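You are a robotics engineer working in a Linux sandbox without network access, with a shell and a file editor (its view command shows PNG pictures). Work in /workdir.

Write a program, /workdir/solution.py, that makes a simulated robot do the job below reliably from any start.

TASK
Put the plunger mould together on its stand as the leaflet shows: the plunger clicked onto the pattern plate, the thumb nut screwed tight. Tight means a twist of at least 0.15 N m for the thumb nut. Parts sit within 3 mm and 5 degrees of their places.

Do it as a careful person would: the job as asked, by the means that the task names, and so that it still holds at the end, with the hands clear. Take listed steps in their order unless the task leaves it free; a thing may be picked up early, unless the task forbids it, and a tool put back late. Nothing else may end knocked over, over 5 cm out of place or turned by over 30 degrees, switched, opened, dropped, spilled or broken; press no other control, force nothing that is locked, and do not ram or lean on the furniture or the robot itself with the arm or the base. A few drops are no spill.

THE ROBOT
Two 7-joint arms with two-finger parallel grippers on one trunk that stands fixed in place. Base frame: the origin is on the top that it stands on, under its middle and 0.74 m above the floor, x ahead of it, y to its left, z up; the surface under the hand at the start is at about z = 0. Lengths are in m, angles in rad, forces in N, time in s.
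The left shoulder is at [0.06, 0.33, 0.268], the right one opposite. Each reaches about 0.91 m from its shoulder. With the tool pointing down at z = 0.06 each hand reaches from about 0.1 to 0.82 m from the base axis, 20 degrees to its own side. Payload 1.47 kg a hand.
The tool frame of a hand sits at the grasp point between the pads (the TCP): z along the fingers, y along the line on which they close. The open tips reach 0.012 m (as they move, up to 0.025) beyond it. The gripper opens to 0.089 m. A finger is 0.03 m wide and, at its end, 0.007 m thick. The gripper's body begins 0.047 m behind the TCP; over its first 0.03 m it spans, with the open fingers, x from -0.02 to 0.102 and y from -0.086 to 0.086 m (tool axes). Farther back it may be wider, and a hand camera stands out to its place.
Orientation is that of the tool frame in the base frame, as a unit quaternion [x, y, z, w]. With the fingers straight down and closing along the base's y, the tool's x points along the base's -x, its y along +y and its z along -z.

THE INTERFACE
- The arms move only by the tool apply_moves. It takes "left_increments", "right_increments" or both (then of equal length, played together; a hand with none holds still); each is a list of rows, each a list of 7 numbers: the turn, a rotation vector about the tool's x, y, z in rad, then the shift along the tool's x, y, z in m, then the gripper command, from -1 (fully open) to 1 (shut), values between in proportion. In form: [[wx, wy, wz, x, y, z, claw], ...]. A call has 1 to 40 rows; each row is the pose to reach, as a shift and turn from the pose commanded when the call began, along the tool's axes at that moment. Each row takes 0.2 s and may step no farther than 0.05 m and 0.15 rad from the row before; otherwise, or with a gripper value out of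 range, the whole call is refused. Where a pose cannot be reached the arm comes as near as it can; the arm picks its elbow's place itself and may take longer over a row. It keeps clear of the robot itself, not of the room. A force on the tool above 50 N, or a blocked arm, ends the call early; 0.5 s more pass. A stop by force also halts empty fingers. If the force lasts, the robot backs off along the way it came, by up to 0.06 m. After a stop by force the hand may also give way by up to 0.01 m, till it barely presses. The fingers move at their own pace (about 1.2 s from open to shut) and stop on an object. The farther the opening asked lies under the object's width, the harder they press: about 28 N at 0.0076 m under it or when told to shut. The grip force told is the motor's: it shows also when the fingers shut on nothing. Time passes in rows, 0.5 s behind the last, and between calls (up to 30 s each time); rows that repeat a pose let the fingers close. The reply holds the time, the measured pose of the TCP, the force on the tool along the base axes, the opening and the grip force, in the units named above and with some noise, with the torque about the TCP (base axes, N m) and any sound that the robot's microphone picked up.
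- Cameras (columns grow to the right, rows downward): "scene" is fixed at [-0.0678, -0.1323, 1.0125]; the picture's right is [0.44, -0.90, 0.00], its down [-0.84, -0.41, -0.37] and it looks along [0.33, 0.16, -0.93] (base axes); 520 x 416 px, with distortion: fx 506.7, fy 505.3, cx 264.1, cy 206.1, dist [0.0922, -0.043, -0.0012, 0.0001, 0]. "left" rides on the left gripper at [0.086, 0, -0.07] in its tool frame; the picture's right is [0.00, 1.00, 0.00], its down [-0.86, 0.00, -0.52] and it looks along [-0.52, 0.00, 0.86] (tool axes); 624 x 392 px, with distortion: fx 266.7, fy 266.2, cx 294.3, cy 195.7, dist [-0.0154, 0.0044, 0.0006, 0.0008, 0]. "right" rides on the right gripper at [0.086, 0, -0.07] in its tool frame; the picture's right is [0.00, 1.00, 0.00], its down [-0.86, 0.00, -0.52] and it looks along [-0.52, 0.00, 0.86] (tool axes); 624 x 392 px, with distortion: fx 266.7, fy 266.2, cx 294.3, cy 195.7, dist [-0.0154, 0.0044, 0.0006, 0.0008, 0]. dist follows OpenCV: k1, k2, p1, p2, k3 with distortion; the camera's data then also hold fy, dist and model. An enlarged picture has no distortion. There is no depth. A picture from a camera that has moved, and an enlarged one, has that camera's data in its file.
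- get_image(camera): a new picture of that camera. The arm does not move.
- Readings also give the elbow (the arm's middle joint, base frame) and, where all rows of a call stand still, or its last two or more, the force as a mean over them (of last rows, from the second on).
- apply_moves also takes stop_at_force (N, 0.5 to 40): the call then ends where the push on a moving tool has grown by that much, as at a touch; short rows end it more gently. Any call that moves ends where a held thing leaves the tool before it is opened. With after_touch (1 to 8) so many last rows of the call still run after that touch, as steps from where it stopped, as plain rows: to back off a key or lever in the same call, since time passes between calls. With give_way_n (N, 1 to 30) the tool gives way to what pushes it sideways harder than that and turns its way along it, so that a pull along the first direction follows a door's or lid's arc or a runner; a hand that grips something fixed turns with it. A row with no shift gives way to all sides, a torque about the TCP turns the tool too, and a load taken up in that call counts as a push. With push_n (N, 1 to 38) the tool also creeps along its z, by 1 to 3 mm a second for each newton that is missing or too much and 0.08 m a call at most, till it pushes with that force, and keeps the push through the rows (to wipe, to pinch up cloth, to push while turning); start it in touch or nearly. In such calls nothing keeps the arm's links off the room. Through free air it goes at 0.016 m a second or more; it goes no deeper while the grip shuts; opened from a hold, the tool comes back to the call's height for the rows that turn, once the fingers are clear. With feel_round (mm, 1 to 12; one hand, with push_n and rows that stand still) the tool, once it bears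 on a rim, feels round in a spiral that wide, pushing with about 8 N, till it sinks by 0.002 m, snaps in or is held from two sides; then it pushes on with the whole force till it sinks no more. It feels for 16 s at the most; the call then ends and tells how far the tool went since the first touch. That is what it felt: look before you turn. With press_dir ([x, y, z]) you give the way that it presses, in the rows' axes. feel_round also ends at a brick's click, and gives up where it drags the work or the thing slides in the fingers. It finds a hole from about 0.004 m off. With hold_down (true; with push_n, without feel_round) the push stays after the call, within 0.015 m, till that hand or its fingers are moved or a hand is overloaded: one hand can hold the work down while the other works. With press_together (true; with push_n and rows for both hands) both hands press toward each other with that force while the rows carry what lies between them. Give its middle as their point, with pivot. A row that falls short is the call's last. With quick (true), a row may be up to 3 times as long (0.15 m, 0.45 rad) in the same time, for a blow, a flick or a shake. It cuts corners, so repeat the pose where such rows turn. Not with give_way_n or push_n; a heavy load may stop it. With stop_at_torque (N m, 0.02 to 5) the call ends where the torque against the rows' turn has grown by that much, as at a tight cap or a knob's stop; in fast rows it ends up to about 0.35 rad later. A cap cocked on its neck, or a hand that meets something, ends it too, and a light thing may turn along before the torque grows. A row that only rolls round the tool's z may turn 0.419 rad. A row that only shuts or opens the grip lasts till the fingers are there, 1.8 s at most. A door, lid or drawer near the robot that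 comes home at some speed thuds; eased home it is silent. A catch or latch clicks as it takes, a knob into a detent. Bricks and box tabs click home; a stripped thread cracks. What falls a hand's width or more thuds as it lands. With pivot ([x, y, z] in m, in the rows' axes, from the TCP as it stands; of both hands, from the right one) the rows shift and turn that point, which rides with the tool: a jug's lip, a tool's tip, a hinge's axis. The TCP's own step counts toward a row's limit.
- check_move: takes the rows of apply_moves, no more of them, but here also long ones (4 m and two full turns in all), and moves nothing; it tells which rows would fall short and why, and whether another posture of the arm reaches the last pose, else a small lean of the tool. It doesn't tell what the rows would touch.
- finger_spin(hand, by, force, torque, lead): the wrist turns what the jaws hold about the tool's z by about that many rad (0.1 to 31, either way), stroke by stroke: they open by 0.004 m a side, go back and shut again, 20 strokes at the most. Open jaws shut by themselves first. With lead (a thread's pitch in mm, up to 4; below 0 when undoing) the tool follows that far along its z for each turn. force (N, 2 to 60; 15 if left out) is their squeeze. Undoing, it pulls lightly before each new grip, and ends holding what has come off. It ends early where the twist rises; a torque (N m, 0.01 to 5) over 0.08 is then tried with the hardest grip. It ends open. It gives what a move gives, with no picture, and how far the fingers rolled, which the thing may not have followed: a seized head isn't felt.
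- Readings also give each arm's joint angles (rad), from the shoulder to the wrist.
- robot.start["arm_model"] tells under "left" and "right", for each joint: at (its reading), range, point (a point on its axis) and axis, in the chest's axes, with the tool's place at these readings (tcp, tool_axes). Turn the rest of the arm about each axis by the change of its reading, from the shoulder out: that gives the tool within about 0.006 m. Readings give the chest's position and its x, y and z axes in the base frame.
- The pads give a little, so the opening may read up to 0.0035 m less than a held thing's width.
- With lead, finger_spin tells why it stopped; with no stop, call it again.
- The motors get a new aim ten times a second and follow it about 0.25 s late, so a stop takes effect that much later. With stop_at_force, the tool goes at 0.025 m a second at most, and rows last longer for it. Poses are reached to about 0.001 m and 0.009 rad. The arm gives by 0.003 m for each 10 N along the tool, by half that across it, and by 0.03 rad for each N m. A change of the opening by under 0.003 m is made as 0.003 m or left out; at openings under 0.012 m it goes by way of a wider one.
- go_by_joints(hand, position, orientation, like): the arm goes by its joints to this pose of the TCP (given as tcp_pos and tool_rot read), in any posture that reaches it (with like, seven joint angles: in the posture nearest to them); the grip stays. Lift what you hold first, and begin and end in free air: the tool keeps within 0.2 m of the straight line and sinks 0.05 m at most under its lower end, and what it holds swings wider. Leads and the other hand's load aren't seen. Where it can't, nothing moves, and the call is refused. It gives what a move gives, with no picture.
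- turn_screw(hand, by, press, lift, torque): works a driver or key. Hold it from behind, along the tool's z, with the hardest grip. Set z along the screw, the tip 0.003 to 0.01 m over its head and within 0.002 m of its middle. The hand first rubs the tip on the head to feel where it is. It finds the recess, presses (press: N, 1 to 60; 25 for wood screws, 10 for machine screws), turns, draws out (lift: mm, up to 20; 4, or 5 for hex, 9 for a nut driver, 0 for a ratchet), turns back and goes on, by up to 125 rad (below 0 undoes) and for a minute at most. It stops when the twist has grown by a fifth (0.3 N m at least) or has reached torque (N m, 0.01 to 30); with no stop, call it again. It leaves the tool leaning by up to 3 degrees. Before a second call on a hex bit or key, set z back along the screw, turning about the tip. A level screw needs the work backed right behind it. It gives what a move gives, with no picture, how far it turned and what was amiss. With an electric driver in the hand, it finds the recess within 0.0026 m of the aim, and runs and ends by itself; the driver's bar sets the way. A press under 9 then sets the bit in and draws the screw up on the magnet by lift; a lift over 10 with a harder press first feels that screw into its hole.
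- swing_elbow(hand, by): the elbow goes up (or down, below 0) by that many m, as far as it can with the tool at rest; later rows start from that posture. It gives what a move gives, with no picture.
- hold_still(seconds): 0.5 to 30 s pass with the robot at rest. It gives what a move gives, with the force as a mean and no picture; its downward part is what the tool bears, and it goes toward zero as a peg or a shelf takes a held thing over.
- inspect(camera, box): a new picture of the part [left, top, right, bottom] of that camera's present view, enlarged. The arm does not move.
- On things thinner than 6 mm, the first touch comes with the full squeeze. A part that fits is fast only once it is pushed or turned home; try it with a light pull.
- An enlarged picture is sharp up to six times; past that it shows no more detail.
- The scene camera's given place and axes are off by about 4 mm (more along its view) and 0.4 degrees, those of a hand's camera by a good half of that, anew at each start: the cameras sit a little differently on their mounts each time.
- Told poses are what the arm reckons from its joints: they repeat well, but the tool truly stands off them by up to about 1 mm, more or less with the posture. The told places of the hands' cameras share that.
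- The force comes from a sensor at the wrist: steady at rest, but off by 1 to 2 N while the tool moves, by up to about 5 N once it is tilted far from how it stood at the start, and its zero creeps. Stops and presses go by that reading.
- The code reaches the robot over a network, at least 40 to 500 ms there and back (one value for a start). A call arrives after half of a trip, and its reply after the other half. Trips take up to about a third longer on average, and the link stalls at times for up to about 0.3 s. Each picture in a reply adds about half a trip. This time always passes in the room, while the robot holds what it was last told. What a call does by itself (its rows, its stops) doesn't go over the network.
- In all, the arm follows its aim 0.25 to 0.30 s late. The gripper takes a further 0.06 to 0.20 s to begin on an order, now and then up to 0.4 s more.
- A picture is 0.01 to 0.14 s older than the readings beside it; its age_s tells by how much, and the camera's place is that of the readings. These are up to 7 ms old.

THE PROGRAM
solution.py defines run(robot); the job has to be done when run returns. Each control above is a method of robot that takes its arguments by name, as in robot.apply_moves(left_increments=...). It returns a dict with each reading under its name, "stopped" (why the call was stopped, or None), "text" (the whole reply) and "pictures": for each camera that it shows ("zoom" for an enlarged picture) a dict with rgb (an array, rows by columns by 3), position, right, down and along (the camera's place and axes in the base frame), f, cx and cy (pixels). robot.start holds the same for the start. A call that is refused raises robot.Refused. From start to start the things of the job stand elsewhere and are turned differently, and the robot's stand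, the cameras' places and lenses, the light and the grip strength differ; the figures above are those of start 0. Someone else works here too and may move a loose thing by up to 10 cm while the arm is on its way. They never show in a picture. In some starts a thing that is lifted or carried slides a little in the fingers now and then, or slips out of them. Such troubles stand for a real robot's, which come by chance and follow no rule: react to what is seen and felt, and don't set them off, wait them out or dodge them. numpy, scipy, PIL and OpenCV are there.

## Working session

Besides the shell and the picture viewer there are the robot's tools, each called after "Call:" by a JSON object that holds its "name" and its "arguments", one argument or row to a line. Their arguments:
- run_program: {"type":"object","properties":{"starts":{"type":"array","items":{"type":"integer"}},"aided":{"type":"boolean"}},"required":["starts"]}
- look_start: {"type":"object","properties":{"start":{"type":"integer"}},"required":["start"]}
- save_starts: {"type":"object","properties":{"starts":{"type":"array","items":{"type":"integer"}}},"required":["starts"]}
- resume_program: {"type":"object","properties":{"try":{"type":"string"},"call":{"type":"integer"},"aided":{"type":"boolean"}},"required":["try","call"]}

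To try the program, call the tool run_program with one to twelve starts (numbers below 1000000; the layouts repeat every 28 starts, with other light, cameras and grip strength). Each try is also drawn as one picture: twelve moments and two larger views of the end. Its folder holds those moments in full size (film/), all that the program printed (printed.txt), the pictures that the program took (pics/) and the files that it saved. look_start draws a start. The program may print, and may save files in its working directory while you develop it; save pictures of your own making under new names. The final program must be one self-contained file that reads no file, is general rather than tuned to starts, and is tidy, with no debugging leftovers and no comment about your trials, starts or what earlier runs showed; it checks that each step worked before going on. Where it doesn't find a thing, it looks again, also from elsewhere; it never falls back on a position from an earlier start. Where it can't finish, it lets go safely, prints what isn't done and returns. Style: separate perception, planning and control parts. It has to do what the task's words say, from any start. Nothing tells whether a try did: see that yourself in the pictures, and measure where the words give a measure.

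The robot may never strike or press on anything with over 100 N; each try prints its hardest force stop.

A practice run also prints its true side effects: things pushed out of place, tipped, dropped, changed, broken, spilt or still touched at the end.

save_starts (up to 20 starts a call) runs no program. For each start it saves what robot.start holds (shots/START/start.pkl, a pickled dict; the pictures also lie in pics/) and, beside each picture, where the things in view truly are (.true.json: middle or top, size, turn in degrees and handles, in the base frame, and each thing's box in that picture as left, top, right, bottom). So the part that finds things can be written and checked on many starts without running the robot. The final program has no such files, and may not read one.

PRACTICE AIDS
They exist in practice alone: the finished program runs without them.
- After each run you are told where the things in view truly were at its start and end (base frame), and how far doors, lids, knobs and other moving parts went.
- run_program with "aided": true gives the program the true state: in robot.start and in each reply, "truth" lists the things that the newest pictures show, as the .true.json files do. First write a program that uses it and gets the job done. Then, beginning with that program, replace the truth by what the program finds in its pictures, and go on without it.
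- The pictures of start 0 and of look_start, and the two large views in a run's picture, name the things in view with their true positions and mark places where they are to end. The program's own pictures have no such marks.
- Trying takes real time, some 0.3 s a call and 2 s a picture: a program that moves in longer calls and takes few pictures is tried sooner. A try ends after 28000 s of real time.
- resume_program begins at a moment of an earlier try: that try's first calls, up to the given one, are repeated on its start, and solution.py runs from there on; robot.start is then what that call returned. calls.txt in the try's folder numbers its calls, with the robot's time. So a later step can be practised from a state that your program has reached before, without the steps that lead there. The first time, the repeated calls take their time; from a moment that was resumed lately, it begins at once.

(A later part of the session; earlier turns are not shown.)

```bash
cd /workdir; grep -n "PLAN hold" runs/018_*/log.txt | cut -c1-120; awk '/PLAN hold/{f=1} f' runs/018_start8/log.txt | sed 's/head pan[^]]*]//' | cut -c1-175 | awk 'NR<42 || NR>72'; cat runs/018_start8/printed.txt | tail; ls runs/018_start8
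```

```text
runs/018_start10/log.txt:217:[226 354] PLAN hold right 75 0.4 1.0 yaw 138 to 138
runs/018_start11/log.txt:200:[209 393] PLAN hold left 75 0.7 1.3 yaw 102 to -168
runs/018_start8/log.txt:241:[257 360] PLAN hold left 75 0.4 0.5 yaw -91 to -91
[257 360] PLAN hold left 75 0.4 0.5 yaw -91 to -91
[258 363] l go_by 0  p [450.3 393.2 292. ] F [-0.1  0.  -0.1] T [ 0. -2.  2.] g 42.0 dq 0.01
[259 365] l go_by 0  p [366.4 586.2 320.2] F [-0.2 -0.2 -0.2] T [ 2. -4.  1.] g 42.0 dq 0.02
[260 366] r go_by 0  p [285.2 -48.  457.9] F [-0.1 -0.5 -0.2] T [7. 0. 0.] g 42.0 dq 0.06
[261 368] r go_by 0  p [353.2  93.8 387.5] F [ 0.  -0.6 -0.1] T [ 9.  2. -1.] g 42.0 dq 0.04
[262 369] r go_by 0  p [421.7 198.4 247.2] F [ 0.1 -0.2  0. ] T [ 5.  2. -1.] g 42.0 dq 0.01
[264 370] mould thumb nut share 0.73 moved [0.6 0.7 0. ] err [ 0.3  0.1 -5.5]
[264 370] mould stand share 0.97 moved [ 0.  -0.9 -0. ] err [-0.1 -0.   0. ]
[264 370] mould thumb nut share 0.73 moved [0.  0.3 0. ] err [ 0.4  0.3 -5.5]
[265 370] yaw handle share 0.96 moved [-1.   0.2 -1.9] tilt 0.1 err [-0.6  0.5 -1.9] truetilt 0 yawerr 0
[266 374] l apply 1  p [366.5 587.1 319.9] F [ 0.2 -0.2 -0.2] T [2. 2. 1.] g 39.3
[267 376] l go_by 0  p [388.6 427.9 220.6] F [0.4 0.3 0.2] T [-3.  4. -1.] g 39.3 dq 0.01
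[268 378] l go_by 0  p [429.3 307.3 159.9] F [0.9 0.1 0.3] T [  4.   3. -12.] g 39.3 dq 0.01
[270 379] mould thumb nut share 0.79 moved [-0.3 -1.9  0. ] err [ 0.1 -1.5 -5.5]
[270 379] mould stand share 0.00 NONE
[270 379] mould thumb nut share 0.79 moved [-0.  -0.3  0. ] err [ 0.1 -1.9 -5.5]
[271 382] l apply 2  p [431.8 271.2 145.1] F [0.8 0.6 0.4] T [  4.   2. -10.] g 39.3
[272 384] l apply 8 {'stop_at_force': 3.0} p [429.7 241.3 144.9] F [0.9 0.4 0.4] T [  3.   3. -12.] g 39.3
[273 386] l apply 1  p [429.8 241.5 145. ] F [0.9 0.7 0.7] T [  5.   3. -13.] g 22.1
[275 386] mould thumb nut share 0.62 moved [-2.1  0.5  0. ] err [-2.  -1.1 -5.5]
[276 388] r apply 2  p [425.3 198.3 215.8] F [-0.2 -0.4  0.4] T [ 6. -2. -1.] g 42.0
[277 390] r apply 8 {'stop_at_force': 3.0} p [425.1 198.2 185.9] F [-0.2 -0.5 -0.1] T [ 8. -1. -1.] g 42.0
[278 392] r apply 3  p [424.9 198.2 186.4] F [-0.3  2.1  0.7] T [10.  2.  1.] g 26.9
[279 395] r apply 16 {'stop_at_torque': 0.08} p [425.7 199.  186.4] F [2.5 4.  2.1] T [21. -3.  2.] g 26.9
[280 401] r apply 14  p [423.6 197.7 184.4] F [-0.5  2.1  0.5] T [8. 0. 1.] g 27.3
[281 405] r apply 16 {'stop_at_torque': 0.08} p [424.9 198.8 184.3] F [1.5 5.6 0.4] T [18.  3.  2.] g 27.3
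[282 411] r apply 14  p [423.7 197.1 186. ] F [-0.3  2.2  0.6] T [11.  0.  1.] g 27.3
[283 415] r apply 16 {'stop_at_torque': 0.08} p [424.8 198.1 186. ] F [2.5 5.2 0.5] T [21. -6.  3.] g 27.3
[284 421] r apply 14  p [423.5 196.4 184.1] F [0.1 2.6 0.4] T [ 7.  3. -1.] g 27.3
[285 426] r apply 16 {'stop_at_torque': 0.08} p [424.6 198.  184.3] F [1.9 5.  0.7] T [15.  7.  2.] g 26.9
[286 432] r apply 14  p [424.5 196.7 184.9] F [-0.9  2.5  0.8] T [5. 3. 0.] g 26.9
[287 437] r apply 16 {'stop_at_torque': 0.08} p [425.3 198.  184.8] F [0.8 4.9 1.4] T [15. -1.  1.] g 26.9
[288 442] r apply 14  p [424.4 196.9 184.5] F [0.1 2.4 0.7] T [7. 2. 0.] g 26.5
[289 446] r apply 16 {'stop_at_torque': 0.08} p [425.2 198.1 184.5] F [2.  5.5 0.4] T [ 29. -10.   2.] g 26.0
[290 452] r apply 14  p [424.1 196.9 184.8] F [-0.2  2.5  0.8] T [ 7. -1.  1.] g 26.5
[291 456] r apply 16 {'stop_at_torque': 0.08} p [424.6 198.  184.8] F [2.2 4.5 0.9] T [22.  0.  2.] g 26.5
[292 463] r apply 14  p [424.5 196.9 185.2] F [0.  2.6 0.9] T [5. 0. 0.] g 26.5
[293 467] r apply 16 {'stop_at_torque': 0.08} p [424.9 197.6 185.2] F [2.5 4.6 0.6] T [20. -4.  2.] g 26.5
[294 472] r apply 14  p [424.1 197.  184.2] F [ 0.   2.8 -0.1] T [11.  2.  1.] g 26.5
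[295 476] r apply 16 {'stop_at_torque': 0.08} p [424.4 197.6 184.1] F [1.8 5.1 0. ] T [20.  2.  2.] g 26.5
[296 482] r apply 14  p [424.8 196.9 186.2] F [0.1 2.7 1.1] T [10.  2.  1.] g 26.5
[328 624] twist 0.02 -1.5328372492491216 [ 0.1 -0.  -0.1] [0.9 0.6 1.2]
[329 625] r apply 1  p [425.6 198.  184.1] F [ 0.7 -0.1 -0.4] T [7. 5. 6.] g 26.0
[330 626] twist 0.02 -1.5682233348812475 [ 0.1 -0.  -0.1] [0.9 0.9 1.1]
[331 627] r apply 1  p [425.7 198.  184.1] F [0.6 0.3 0. ] T [1. 5. 4.] g 26.0
[332 628] twist 0.02 -1.5936796062362446 [ 0.1 -0.  -0.1] [0.8 0.8 1. ]
[333 629] r apply 1  p [425.7 198.  184.1] F [ 0.3  0.1 -0.1] T [3. 0. 4.] g 26.0
[334 630] twist 0.03 -1.6247947169078292 [ 0.1 -0.  -0.1] [0.9 0.9 0.8]
[335 631] r apply 1  p [425.8 198.  184.1] F [ 0.7 -0.1 -0.1] T [4. 7. 4.] g 26.0
[336 632] twist 0.03 -1.6530574663430695 [ 0.1 -0.  -0.1] [0.8 1.  0.9]
[337 632] r apply 1  p [425.9 198.  184.1] F [ 0.8  0.  -0.3] T [2. 8. 5.] g 26.0
[338 637] r apply 15  p [424.6 197.1 185.9] F [ 0.4 -2.5  0. ] T [-8.  3. -2.] g 26.9
[339 638] r apply 16 {'stop_at_torque': 0.08} p [424.6 197.1 185.8] F [ 0.4 -0.8 -0.1] T [-3.  4. -5.] g 26.9 stopped in row 3 (right hand): the torque grew by the amount aske
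[340 639] twist 0.0 -0.0683894365778577 [ 0.1  0.  -0.1] [0.5 0.2 0.6]
[341 640] r apply 1  p [424.6 197.1 185.8] F [ 0.2 -0.2 -0.3] T [4. 4. 6.] g 26.9
[342 641] twist 0.05 -0.09443990190002041 [ 0.1  0.  -0.1] [0.8 0.2 0.5]
[343 642] r apply 1  p [424.6 197.1 185.8] F [ 0.4  0.2 -0.1] T [1. 8. 6.] g 26.9
[344 643] twist 0.05 -0.12650946391563178 [ 0.1  0.  -0.1] [0.8 0.1 0.5]
[345 644] r apply 1  p [424.6 197.1 185.8] F [ 0.3  0.1 -0.2] T [2. 4. 5.] g 26.9
[346 645] twist 0.05 -0.15644782636713558 [ 0.   0.  -0.1] [0.6 0.2 0.4]
[347 646] r apply 1  p [424.6 197.2 185.8] F [ 0.5 -0.1 -0.2] T [3. 7. 5.] g 26.9
[348 646] twist 0.05 -0.18467273869484524 [ 0.   0.  -0.1] [0.6 0.2 0.4]
[349 647] r apply 1  p [424.5 197.2 185.8] F [ 0.5 -0.2 -0.2] T [3. 4. 6.] g 26.9
[350 648] twist 0.05 -0.21473483371388394 [ 0.1  0.  -0.1] [0.5 0.2 0.6]
[351 649] r apply 1  p [424.6 197.2 185.8] F [ 0.5 -0.1 -0.2] T [2. 5. 5.] g 26.9
[352 650] twist 0.05 -0.24300899759335368 [ 0.   0.  -0.1] [0.5 0.3 0.5]
[353 651] r apply 1  p [424.6 197.3 185.8] F [ 0.1  0.2 -0.3] T [1. 2. 5.] g 26.9
[354 652] twist 0.05 -0.2752742415728877 [ 0.1  0.  -0.1] [0.5 0.3 0.5]
[355 653] r apply 1  p [424.6 197.3 185.8] F [ 0.5  0.1 -0.1] T [3. 9. 6.] g 26.9
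[356 654] twist 0.05 -0.30328573237398815 [ 0.1  0.  -0.1] [0.7 0.3 0.5]
[357 654] r apply 1  p [424.6 197.3 185.8] F [ 0.2  0.1 -0.2] T [3. 3. 6.] g 26.9
[358 656] twist 0.04 -0.3377954699658137 [ 0.   0.  -0.1] [0.6 0.2 0.4]
[359 656] r apply 1  p [424.6 197.3 185.8] F [ 0.2  0.3 -0.2] T [-1.  2.  6.] g 26.9
[360 657] twist 0.05 -0.3640944572769952 [ 0.1  0.  -0.1] [0.7 0.3 0.5]
[361 658] r apply 1  p [424.6 197.4 185.8] F [ 0.4 -0.1 -0.2] T [3. 3. 6.] g 26.9
[362 659] twist 0.05 -0.39468130049484457 [ 0.1  0.  -0.1] [0.7 0.3 0.6]
[363 660] r apply 1  p [424.6 197.4 185.8] F [ 0.3  0.  -0.1] T [1. 0. 6.] g 26.9
[364 661] twist 0.05 -0.42331664613842485 [ 0.1  0.  -0.1] [0.6 0.2 0.6]
[365 662] r apply 1  p [424.6 197.4 185.8] F [ 0.4  0.1 -0.3] T [-1.  2.  6.] g 26.9
[366 663] twist 0.05 -0.45781156754546926 [ 0.1  0.  -0.1] [0.5 0.2 0.5]
[367 664] r apply 1  p [424.6 197.4 185.8] F [ 0.6  0.  -0.1] T [4. 7. 5.] g 26.9
[368 665] twist 0.05 -0.482537295604043 [ 0.1  0.  -0.1] [0.5 0.3 0.6]
[369 665] r apply 1  p [424.7 197.5 185.8] F [ 0.3  0.1 -0.1] T [2. 2. 6.] g 26.9
[370 666] twist 0.05 -0.5155140054377343 [ 0.1  0.  -0.1] [0.6 0.3 0.6]
[371 667] r apply 1  p [424.7 197.5 185.8] F [0.2 0.2 0. ] T [-2.  1.  7.] g 26.9
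[372 668] twist 0.06 -0.544626173204522 [ 0.1  0.  -0.1] [0.6 0.2 0.5]
[373 669] r apply 1  p [424.7 197.5 185.8] F [ 0.2  0.  -0.2] T [2. 1. 7.] g 26.9
[374 670] twist 0.05 -0.5756715733789922 [ 0.1  0.  -0.1] [0.4 0.4 0.6]
[375 671] r apply 1  p [424.7 197.5 185.8] F [ 0.4  0.2 -0.1] T [-1.  4.  6.] g 26.9
[376 672] twist 0.05 -0.6028717058470756 [ 0.1  0.  -0.1] [0.5 0.3 0.5]
[377 673] r apply 1  p [424.7 197.6 185.8] F [ 0.2  0.1 -0.1] T [3. 2. 8.] g 26.9
[378 674] twist 0.06 -0.6344942257709593 [ 0.1  0.  -0.1] [0.6 0.2 0.5]
[379 674] r apply 1  p [424.7 197.1 185.8] F [0.1 1.3 0.1] T [4. 0. 9.] g 26.9
[380 676] twist 0.06 -0.6680233230001101 [ 0.1  0.  -0.1] [ 0.7 -0.3  0.5]
[381 676] r apply 1  p [424.7 197.4 185.7] F [0.3 0.6 0.2] T [1. 3. 6.] g 26.9
[382 677] twist 0.06 -0.6933201320061806 [ 0.1  0.  -0.1] [ 0.6 -0.2  0.6]
[383 678] r apply 1  p [424.7 197.5 185.7] F [0.5 0.2 0. ] T [4. 3. 7.] g 26.9
[384 679] twist 0.05 -0.7249245134879492 [ 0.1  0.  -0.1] [ 0.6 -0.1  0.6]
[385 680] r apply 1  p [424.7 197.6 185.7] F [0.4 0.  0.1] T [2. 0. 7.] g 26.9
[386 681] twist 0.06 -0.7553560535555173 [ 0.1  0.  -0.1] [0.4 0.1 0.5]
[387 682] r apply 1  p [424.7 197.3 185.8] F [ 0.5  0.7 -0.1] T [1. 4. 7.] g 26.9
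[388 683] twist 0.05 -0.7850675889174933 [ 0.1  0.  -0.1] [ 0.  -0.3  0.5]
[389 684] r apply 1  p [424.7 197.5 185.7] F [ 0.5  0.9 -0.2] T [-2.  2.  7.] g 26.9
[390 685] twist 0.05 -0.8136790065141786 [ 0.1  0.  -0.1] [ 0.2 -0.1  0.5]
[391 685] r apply 1  p [424.8 197.5 185.7] F [ 0.4  0.4 -0.2] T [2. 5. 8.] g 26.9
[392 686] twist 0.06 -0.8459783538886247 [ 0.1  0.  -0.1] [ 0.4 -0.1  0.4]
[393 687] r apply 1  p [424.8 197.6 185.7] F [0.3 0.3 0. ] T [ 1.  5. 12.] g 26.9
[394 688] twist 0.06 -0.8764252084008686 [ 0.1  0.  -0.1] [0.7 0.1 0.6]
[395 689] r apply 1  p [424.8 197.3 185.7] F [0.  1.3 0.1] T [2. 3. 9.] g 26.9
[396 690] twist 0.07 -0.9059068097917622 [ 0.1  0.  -0.1] [ 0.5 -0.5  0.5]
[397 691] r apply 1  p [424.9 197.5 185.7] F [0.3 0.6 0. ] T [-1.  3.  9.] g 26.9
[398 692] twist 0.06 -0.9363328367541298 [ 0.1  0.  -0.1] [ 0.4 -0.1  0.7]
[399 693] r apply 1  p [425.1 197.6 185.6] F [0.4 0.3 0. ] T [1. 2. 7.] g 26.9
[400 694] twist 0.06 -0.9658452269156907 [ 0.1  0.  -0.1] [0.5 0.  0.5]
[401 694] r apply 1  p [425.1 197.4 185.6] F [ 0.4  0.7 -0.3] T [9. 0. 7.] g 26.5
[402 696] twist 0.06 -0.9971383852560546 [ 0.1  0.  -0.1] [ 0.7 -0.2  0.6]
[403 696] r apply 1  p [425.1 197.4 185.6] F [0.6 0.5 0.3] T [2. 2. 7.] g 26.5
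[404 697] twist 0.06 -1.0221908643548712 [ 0.1  0.  -0.2] [ 0.3 -0.1  0.5]
[405 698] r apply 1  p [425.2 197.5 185.6] F [ 0.4  0.1 -0.4] T [3. 2. 8.] g 26.5
[406 699] twist 0.06 -1.0571603776773069 [ 0.1  0.  -0.1] [0.4 0.  0.5]
[407 700] r apply 1  p [424.9 197.4 185.6] F [ 1.1  0.4 -0.2] T [ 5. -2.  7.] g 26.5
[408 701] twist 0.06 -1.0822083341092832 [ 0.1 -0.  -0.2] [-0.4 -0.1  0.6]
[409 702] r apply 1  p [425.1 197.5 185.6] F [ 1.   0.  -0.1] T [5. 2. 8.] g 26.5
[410 703] twist 0.06 -1.1127319070568438 [ 0.1 -0.  -0.2] [-0.1  0.   0.5]
[411 704] r apply 1  p [425.1 197.5 185.6] F [1.  0.3 0.3] T [0. 7. 9.] g 26.5
[412 705] twist 0.07 -1.1432589949956768 [ 0.1 -0.  -0.2] [0.2 0.2 0.6]
[413 705] r apply 1  p [425.  197.5 185.6] F [ 1.1  0.7 -0.1] T [ 0.  3. 11.] g 26.5
[414 706] twist 0.06 -1.1748677500460916 [ 0.1 -0.  -0.2] [-0.4 -0.1  0.5]
[415 707] r apply 1  p [425.1 197.5 185.6] F [0.9 0.5 0.1] T [-1.  5.  9.] g 26.5
[416 708] twist 0.06 -1.2053804335548228 [ 0.1 -0.  -0.2] [0.  0.  0.5]
[417 709] r apply 1  p [425.2 197.5 185.6] F [ 0.8  0.2 -0.3] T [4. 6. 9.] g 26.5
[418 710] twist 0.06 -1.2370004243230888 [ 0.1  0.  -0.2] [0.1 0.2 0.5]
[419 711] r apply 1  p [424.9 197.4 185.6] F [ 1.8  0.8 -0.3] T [-1.  6.  8.] g 26.5
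[420 712] twist 0.07 -1.2669935304281217 [ 0.1 -0.  -0.2] [-0.4 -0.1  0.6]
[421 713] r apply 1  p [425.2 197.6 185.6] F [1.  0.3 0. ] T [-1.  5. 11.] g 26.5
[422 714] twist 0.06 -1.2970021226468234 [ 0.1 -0.  -0.2] [-0.3  0.1  0.5]
[423 715] r apply 1  p [425.  197.5 185.6] F [1.4 0.5 0.1] T [-5.  4. 13.] g 26.5
[424 716] twist 0.07 -1.3270126969950122 [ 0.1 -0.  -0.2] [-0.5 -0.1  0.8]
[425 716] r apply 1  p [425.1 197.3 185.6] F [1.2 1.5 0. ] T [ 0.  8. 11.] g 26.5
[426 718] twist 0.07 -1.3542021250454281 [ 0.1 -0.  -0.2] [ 0.  -0.5  0.7]
[427 718] r apply 1  p [425.2 197.4 185.6] F [ 1.3  0.9 -0.1] T [-3.  9. 14.] g 26.5
[428 719] twist 0.07 -1.3882534560582755 [ 0.1 -0.  -0.2] [-0.1 -0.2  0.7]
[429 720] r apply 1  p [424.9 197.3 185.6] F [ 1.8  0.8 -0.3] T [5. 4. 9.] g 26.5
[430 721] twist 0.07 -1.412333174955308 [ 0.1 -0.  -0.2] [-0.7 -0.3  0.6]
[431 722] r apply 1  p [425.3 197.5 185.6] F [1.2 0.6 0. ] T [ 0.  8. 10.] g 26.5
[432 723] twist 0.07 -1.4451004116484758 [ 0.1 -0.  -0.2] [-0.1  0.   0.6]
[433 724] r apply 1  p [425.2 197.5 185.6] F [ 1.2  0.2 -0.2] T [ 4.  5. 11.] g 26.5
[434 725] twist 0.08 -1.4748268391486128 [ 0.1  0.  -0.2] [-0.1 -0.1  0.6]
[435 726] r apply 1  p [425.1 197.5 185.6] F [1.6 0.5 0. ] T [ 6. -9. 13.] g 26.5
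[436 727] twist 0.07 -1.5088547595326267 [ 0.1 -0.  -0.2] [-1.7 -0.3  0.6]
[437 727] r apply 1  p [425.1 197.5 185.6] F [ 2.   0.8 -0.1] T [-2.  5. 11.] g 26.5
[438 728] twist 0.07 -1.5342877472623018 [ 0.1 -0.  -0.2] [-1.  -0.3  0.5]
[439 729] r apply 1  p [424.9 197.4 185.6] F [2.8 0.8 0.1] T [ 4.  8. 10.] g 26.5
[440 730] twist 0.07 -1.5625661968729794 [ 0.1 -0.  -0.2] [-1.1 -0.2  0.6]
[441 731] r apply 1  p [425.3 197.5 185.6] F [ 1.5  0.3 -0.1] T [ 4.  9. 11.] g 26.5
[442 732] twist 0.06 -1.5965112887581556 [ 0.1 -0.  -0.2] [-0.7  0.1  0.5]
[443 733] r apply 1  p [425.  197.3 185.6] F [ 2.7  0.8 -0.1] T [ 3.  7. 10.] g 26.5
[444 734] twist 0.07 -1.6219674930576682 [ 0.1 -0.  -0.2] [-1.8 -0.2  0.6]
[445 735] r apply 1  p [425.2 197.4 185.6] F [2.1 0.5 0. ] T [ 5.  9. 10.] g 26.5
[446 736] twist 0.07 -1.654521633012945 [ 0.1 -0.1 -0.2] [-1.1 -0.1  0.7]
[447 736] r apply 1  p [425.3 197.4 185.6] F [ 2.1  0.6 -0.1] T [  4. -11.  12.] g 26.5
[448 741] r apply 15  p [424.6 197.3 185.7] F [ 0.5 -1.2  0.2] T [-4.  4. -2.] g 26.9
[449 742] r apply 16 {'stop_at_torque': 0.08} p [424.7 197.2 185.7] F [ 1.2 -0.7 -0.1] T [ 3.  6. -9.] g 26.9 stopped in row 2 (right hand): the torque grew by the amount aske
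[450 743] twist -0.030000000000000002 -0.01240255562038268 [ 0.  -0.  -0.1] [-0.4  0.4  0.4]
[451 744] r apply 1  p [424.8 197.3 185.7] F [ 1.1 -0.1  0.2] T [4. 4. 7.] g 26.9
[452 745] twist 0.06 -0.03640162769114367 [ 0.  -0.  -0.1] [-0.1  0.4  0.4]
[453 746] r apply 1  p [424.6 197.3 185.7] F [ 0.5 -0.2 -0.1] T [7. 7. 7.] g 26.5
[454 747] twist 0.07 -0.0683894365778577 [ 0.   0.  -0.1] [0.5 0.4 0.5]
[455 748] r apply 1  p [424.7 197.3 185.7] F [ 0.2 -0.1  0.2] T [ 4.  5. 15.] g 26.5
[456 748] twist 0.07 -0.09843713887767061 [ 0.   0.  -0.1] [0.5 0.5 0.4]
[457 749] r apply 1  p [424.7 197.3 185.7] F [ 0.4 -0.1  0.1] T [ 3.  7. 16.] g 26.5
[458 750] twist 0.07 -0.13050440329985147 [ 0.   0.  -0.1] [0.4 0.5 0.4]
[459 751] r apply 1  p [424.7 197.3 185.7] F [ 0.3  0.3 -0.1] T [-3.  6. 13.] g 26.5
[460 752] twist 0.07 -0.1565898196932107 [ 0.   0.  -0.1] [0.4 0.4 0.3]
[461 753] r apply 1  p [424.6 197.4 185.6] F [0.7 0.3 0. ] T [-5.  7. 12.] g 26.5
[462 754] twist 0.07 -0.1886590813748942 [ 0.   0.  -0.1] [0.3 0.5 0.4]
[463 755] r apply 1  p [424.6 197.4 185.6] F [ 0.6  0.  -0.2] T [ 0.  5. 13.] g 26.5
[464 756] twist 0.06 -0.2187140048518171 [ 0.   0.  -0.1] [0.1 0.4 0.4]
[465 756] r apply 1  p [424.6 197.4 185.6] F [ 0.6  0.  -0.1] T [ 0.  5. 12.] g 26.5
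[466 758] twist 0.07 -0.24698379956815378 [ 0.   0.  -0.2] [0.2 0.5 0.4]
[467 758] r apply 1  p [424.6 197.5 185.6] F [ 0.7  0.  -0.1] T [ 1.  8. 13.] g 26.5
[468 759] twist 0.08 -0.277257911761103 [ 0.  -0.  -0.1] [0.1 0.5 0.3]
[469 760] r apply 1  p [424.6 197.5 185.6] F [ 0.4  0.  -0.1] T [ 2.  7. 13.] g 26.5
[470 761] twist 0.08 -0.3114901198715125 [ 0.   0.  -0.1] [0.3 0.5 0.2]
[471 762] r apply 1  p [424.7 197.5 185.6] F [ 0.3 -0.2  0.3] T [ 2. 10. 13.] g 26.5
[472 763] twist 0.08 -0.33582121805415616 [ 0.   0.  -0.1] [0.5 0.4 0.5]
[473 764] r apply 1  p [424.7 197.5 185.6] F [ 0.4 -0.2  0. ] T [ 2.  6. 12.] g 26.5
[474 765] twist 0.08 -0.3703520749918576 [ 0.  -0.  -0.2] [0.4 0.4 0.4]
[475 766] r apply 1  p [424.6 197.5 185.6] F [0.5 0.1 0.3] T [ 1.  5. 15.] g 26.5
[476 767] twist 0.08 -0.40095306278808435 [ 0.  -0.  -0.2] [0.4 0.3 0.4]
[477 767] r apply 1  p [424.7 197.6 185.6] F [ 0.7  0.1 -0.2] T [ 3.  4. 12.] g 26.5
[478 768] twist 0.08 -0.425274362940921 [ 0.  -0.  -0.1] [0.3 0.4 0.5]
[479 769] r apply 1  p [424.6 197.4 185.6] F [0.5 0.6 0. ] T [ 8.  7. 15.] g 26.5
[480 770] twist 0.09000000000000001 -0.46020288570679513 [-0.   0.  -0.1] [0.1 0.2 0.3]
[481 771] r apply 1  p [424.6 197.7 185.6] F [0.5 0.3 0.3] T [-2.  4. 15.] g 26.5
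[482 772] twist 0.09000000000000001 -0.48494774760212084 [ 0.   0.  -0.2] [0.3 0.7 0.3]
[483 773] r apply 1  p [424.7 197.7 185.6] F [ 0.4 -0.1  0. ] T [ 0.  6. 15.] g 26.5
[484 774] twist 0.09000000000000001 -0.5218224704796627 [ 0.   0.  -0.1] [0.3 0.6 0.4]
[485 775] r apply 1  p [424.7 197.7 185.6] F [ 0.1 -0.1  0.3] T [ 0.  3. 15.] g 26.5
[486 776] twist 0.09000000000000001 -0.5484846520334132 [ 0.   0.  -0.2] [0.3 0.5 0.3]
[487 776] r apply 1  p [424.7 197.7 185.6] F [ 0.5 -0.2  0.2] T [ 2.  6. 16.] g 26.5
[488 778] twist 0.09000000000000001 -0.578148647162975 [ 0.   0.  -0.1] [0.2 0.6 0.3]
[489 778] r apply 1  p [424.7 197.8 185.6] F [ 0.5 -0.3  0.2] T [ 4.  6. 15.] g 26.5
[490 779] twist 0.09000000000000001 -0.6072815861322881 [ 0.   0.  -0.2] [0.3 0.5 0.3]
[491 780] r apply 1  p [424.6 197.3 185.6] F [0.6 0.9 0.3] T [ 5. 10. 16.] g 26.5
[492 781] twist 0.09000000000000001 -0.6363989217841496 [ 0.   0.  -0.2] [ 0.1 -0.3  0.4]
[493 782] r apply 1  p [424.7 197.6 185.6] F [0.6 0.5 0.2] T [ 2.  7. 15.] g 26.5
[494 783] twist 0.08 -0.666128657662731 [ 0.   0.  -0.2] [0.1 0.1 0.3]
[495 784] r apply 1  p [424.7 197.7 185.6] F [0.7 0.2 0.3] T [ 0.  9. 16.] g 26.5
[496 785] twist 0.09000000000000001 -0.6952054778993139 [ 0.   0.  -0.2] [0.1 0.3 0.3]
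[497 786] r apply 1  p [424.6 197.8 185.6] F [0.7 0.2 0.1] T [ 1.  8. 18.] g 26.5
[498 787] twist 0.1 -0.7274955904317247 [ 0.   0.  -0.1] [0.2 0.3 0.2]
[499 787] r apply 1  p [424.6 197.4 185.7] F [0.6 1.2 0. ] T [ 3.  6. 18.] g 26.5
[500 788] twist 0.09000000000000001 -0.7572202533842037 [ 0.   0.  -0.2] [-0.1 -0.2  0.3]
[501 789] r apply 1  p [424.7 197.8 185.7] F [0.9 0.5 0.2] T [ 1.  6. 17.] g 26.5
[502 790] twist 0.09000000000000001 -0.787673451960413 [ 0.  -0.  -0.1] [-0.4  0.2  0.4]
[503 791] r apply 1  p [424.7 197.4 185.7] F [0.6 1.2 0.2] T [ 1.  4. 16.] g 26.5
[504 792] twist 0.1 -0.815521095815575 [ 0.   0.  -0.2] [ 0.1 -1.   0.4]
[505 793] r apply 1  p [424.8 197.6 185.7] F [0.2 1.3 0.2] T [-1.  2. 16.] g 26.5
[506 794] twist 0.1 -0.8459786426573491 [ 0.   0.  -0.2] [ 0.1 -0.3  0.3]
[507 795] r apply 1  p [424.9 197.8 185.7] F [0.5 0.7 0.2] T [ 1.  9. 17.] g 26.5
[508 796] twist 0.09000000000000001 -0.8817336729202081 [ 0.  -0.  -0.1] [ 0.  -0.1  0.2]
[509 796] r apply 1  p [424.9 197.8 185.7] F [0.4 0.4 0.3] T [ 4.  5. 16.] g 26.5
[510 798] twist 0.09000000000000001 -0.905907431142777 [ 0.   0.  -0.1] [ 0.2 -0.2  0.2]
[511 798] r apply 1  p [424.9 197.9 185.6] F [0.5 0.4 0.2] T [ 2.  3. 16.] g 26.5
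[512 799] twist 0.09000000000000001 -0.94080373914854 [ 0.   0.  -0.1] [0.1 0.  0.2]
[513 800] r apply 1  p [424.8 197.6 185.7] F [0.4 0.8 0.2] T [ 0.  3. 19.] g 26.5
[514 801] twist 0.1 -0.9685414855566651 [ 0.  -0.  -0.1] [-0.2 -0.5  0.3]
[515 802] r apply 1  p [424.8 197.9 185.6] F [0.9 0.4 0.1] T [ 2.  6. 18.] g 26.5
[516 803] twist 0.1 -0.9971394159247906 [ 0.  -0.  -0.1] [-0.3  0.   0.2]
[517 804] r apply 1  p [424.8 197.4 185.7] F [0.4 0.7 0.3] T [ 2.  4. 19.] g 26.5
[518 805] twist 0.11 -1.024908122304369 [ 0.  -0.  -0.2] [-0.2 -0.6  0.4]
[519 806] r apply 1  p [424.9 197.8 185.6] F [0.9 0.7 0.4] T [ 2.  8. 18.] g 26.5
[520 807] twist 0.09000000000000001 -1.0633563732801892 [ 0.1 -0.  -0.1] [-0.4  0.   0.5]
[521 807] r apply 1  p [424.9 197.9 185.6] F [0.8 0.7 0.1] T [ 0.  7. 17.] g 26.5
[522 808] twist 0.1 -1.086669333422175 [ 0.  -0.  -0.1] [-0.3  0.2  0.3]
[523 809] r apply 1  p [424.8 197.8 185.6] F [1.4 1.2 0.2] T [ 6.  6. 18.] g 26.5
[524 810] twist 0.1 -1.1199393695755329 [ 0.  -0.  -0.2] [-0.6 -0.7  0.4]
[525 811] r apply 1  p [424.9 197.6 185.7] F [1.1 1.9 0.1] T [ 6.  6. 18.] g 26.5
[526 812] twist 0.1 -1.1487810189279113 [ 0.  -0.  -0.2] [-0.2 -0.8  0.5]
[527 813] r apply 1  p [425.  197.9 185.6] F [0.7 0.9 0.1] T [ 4.  8. 17.] g 26.5
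[528 814] twist 0.1 -1.1793117837481963 [ 0.1 -0.  -0.2] [-0.3 -0.3  0.4]
[529 815] r apply 1  p [424.9 197.9 185.6] F [0.9 0.7 0. ] T [ 1.  6. 19.] g 26.5
[530 816] twist 0.1 -1.2081595901644564 [ 0.  -0.  -0.2] [-0.4 -0.3  0.5]
[531 816] r apply 1  p [424.9 197.5 185.7] F [1.4 1.9 0. ] T [ 5.  8. 19.] g 26.5
[532 818] twist 0.1 -1.2370004243230888 [ 0.  -0.  -0.2] [-0.3 -0.9  0.2]
[533 818] r apply 1  p [424.9 197.8 185.6] F [1.2 1.1 0.1] T [-1.  7. 18.] g 26.5
[534 819] twist 0.11 -1.2742001314639877 [ 0.  -0.  -0.2] [-0.5 -0.5  0.3]
[535 820] r apply 1  p [424.8 197.9 185.6] F [1.9 1.  0.2] T [ 0.  8. 21.] g 26.5
[536 821] twist 0.11 -1.3014038734891262 [ 0.  -0.  -0.2] [-0.6 -0.3  0.3]
[537 822] r apply 1  p [424.8 197.6 185.7] F [1.5 1.7 0.1] T [ 3.  3. 22.] g 26.5
[538 823] twist 0.11 -1.3285976785200577 [ 0.  -0.  -0.2] [-0.8 -0.8  0.3]
[539 824] r apply 1  p [424.9 197.8 185.6] F [ 1.7  1.  -0.1] T [-2.  9. 20.] g 26.5
[540 825] twist 0.1 -1.3570127082591714 [ 0.  -0.  -0.2] [-0.9 -0.4  0.4]
[541 826] r apply 1  p [424.9 197.5 185.7] F [1.3 2.  0.3] T [ 4.  2. 20.] g 26.5
[542 826] twist 0.11 -1.385439389294928 [ 0.  -0.  -0.2] [-0.8 -0.8  0.4]
[543 827] r apply 1  p [424.7 197.6 185.6] F [1.3 0.7 0.1] T [ 4.  0. 31.] g 26.5
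[544 828] twist 0.27 -1.4138652306822002 [ 0.  -0.  -0.4] [-0.5 -0.6  0.3]
[545 830] r apply 1  p [424.9 197.7 185.6] F [0.1 0.1 0.3] T [-1.  3. -1.] g 42.4
[546 830] r apply 2  p [424.7 197.9 215.9] F [ 0.1 -0.2 -0.3] T [ 3.  3. -1.] g 42.4
[547 833] r apply 11  p [421.8 197.8 246.8] F [ 0.3 -0.2 -0.2] T [2. 5. 0.] g 42.4
[548 835] l apply 1  p [428.7 239.9 144.8] F [0.4 0.6 0.4] T [ 3.  0. -4.] g 39.9
[549 836] l apply 2  p [432.3 271.6 145.6] F [0.6 0.5 0.5] T [ 4.  2. -8.] g 39.9
[550 837] l apply 2  p [429.2 307.6 160. ] F [0.3 0.5 0.2] T [ 1.  1. -4.] g 39.9
[551 837] mould thumb nut share 0.81 moved [ 0.9 -0.   0. ] err [-0.1 -0.1  0.5]
[551 837] mould stand share 0.75 moved [ 0.3  1.6 -0. ] err [0.8 0.7 0. ]
[551 837] mould thumb nut share 0.81 moved [-0.  0.  0.] err [-0.1 -0.   0.5]
[552 837] height thumb nut share 0.77 moved [2.2 0.1 3.6] tilt 1.3 err [2.1 0.  4.1] truetilt 0
Trying again: the plunger slipped out of the fingers.
calls 552 t 836.7 cpu 49
calls.txt
film
film.png
log.txt
pics
printed.txt
rec.pkl
solution.py
```

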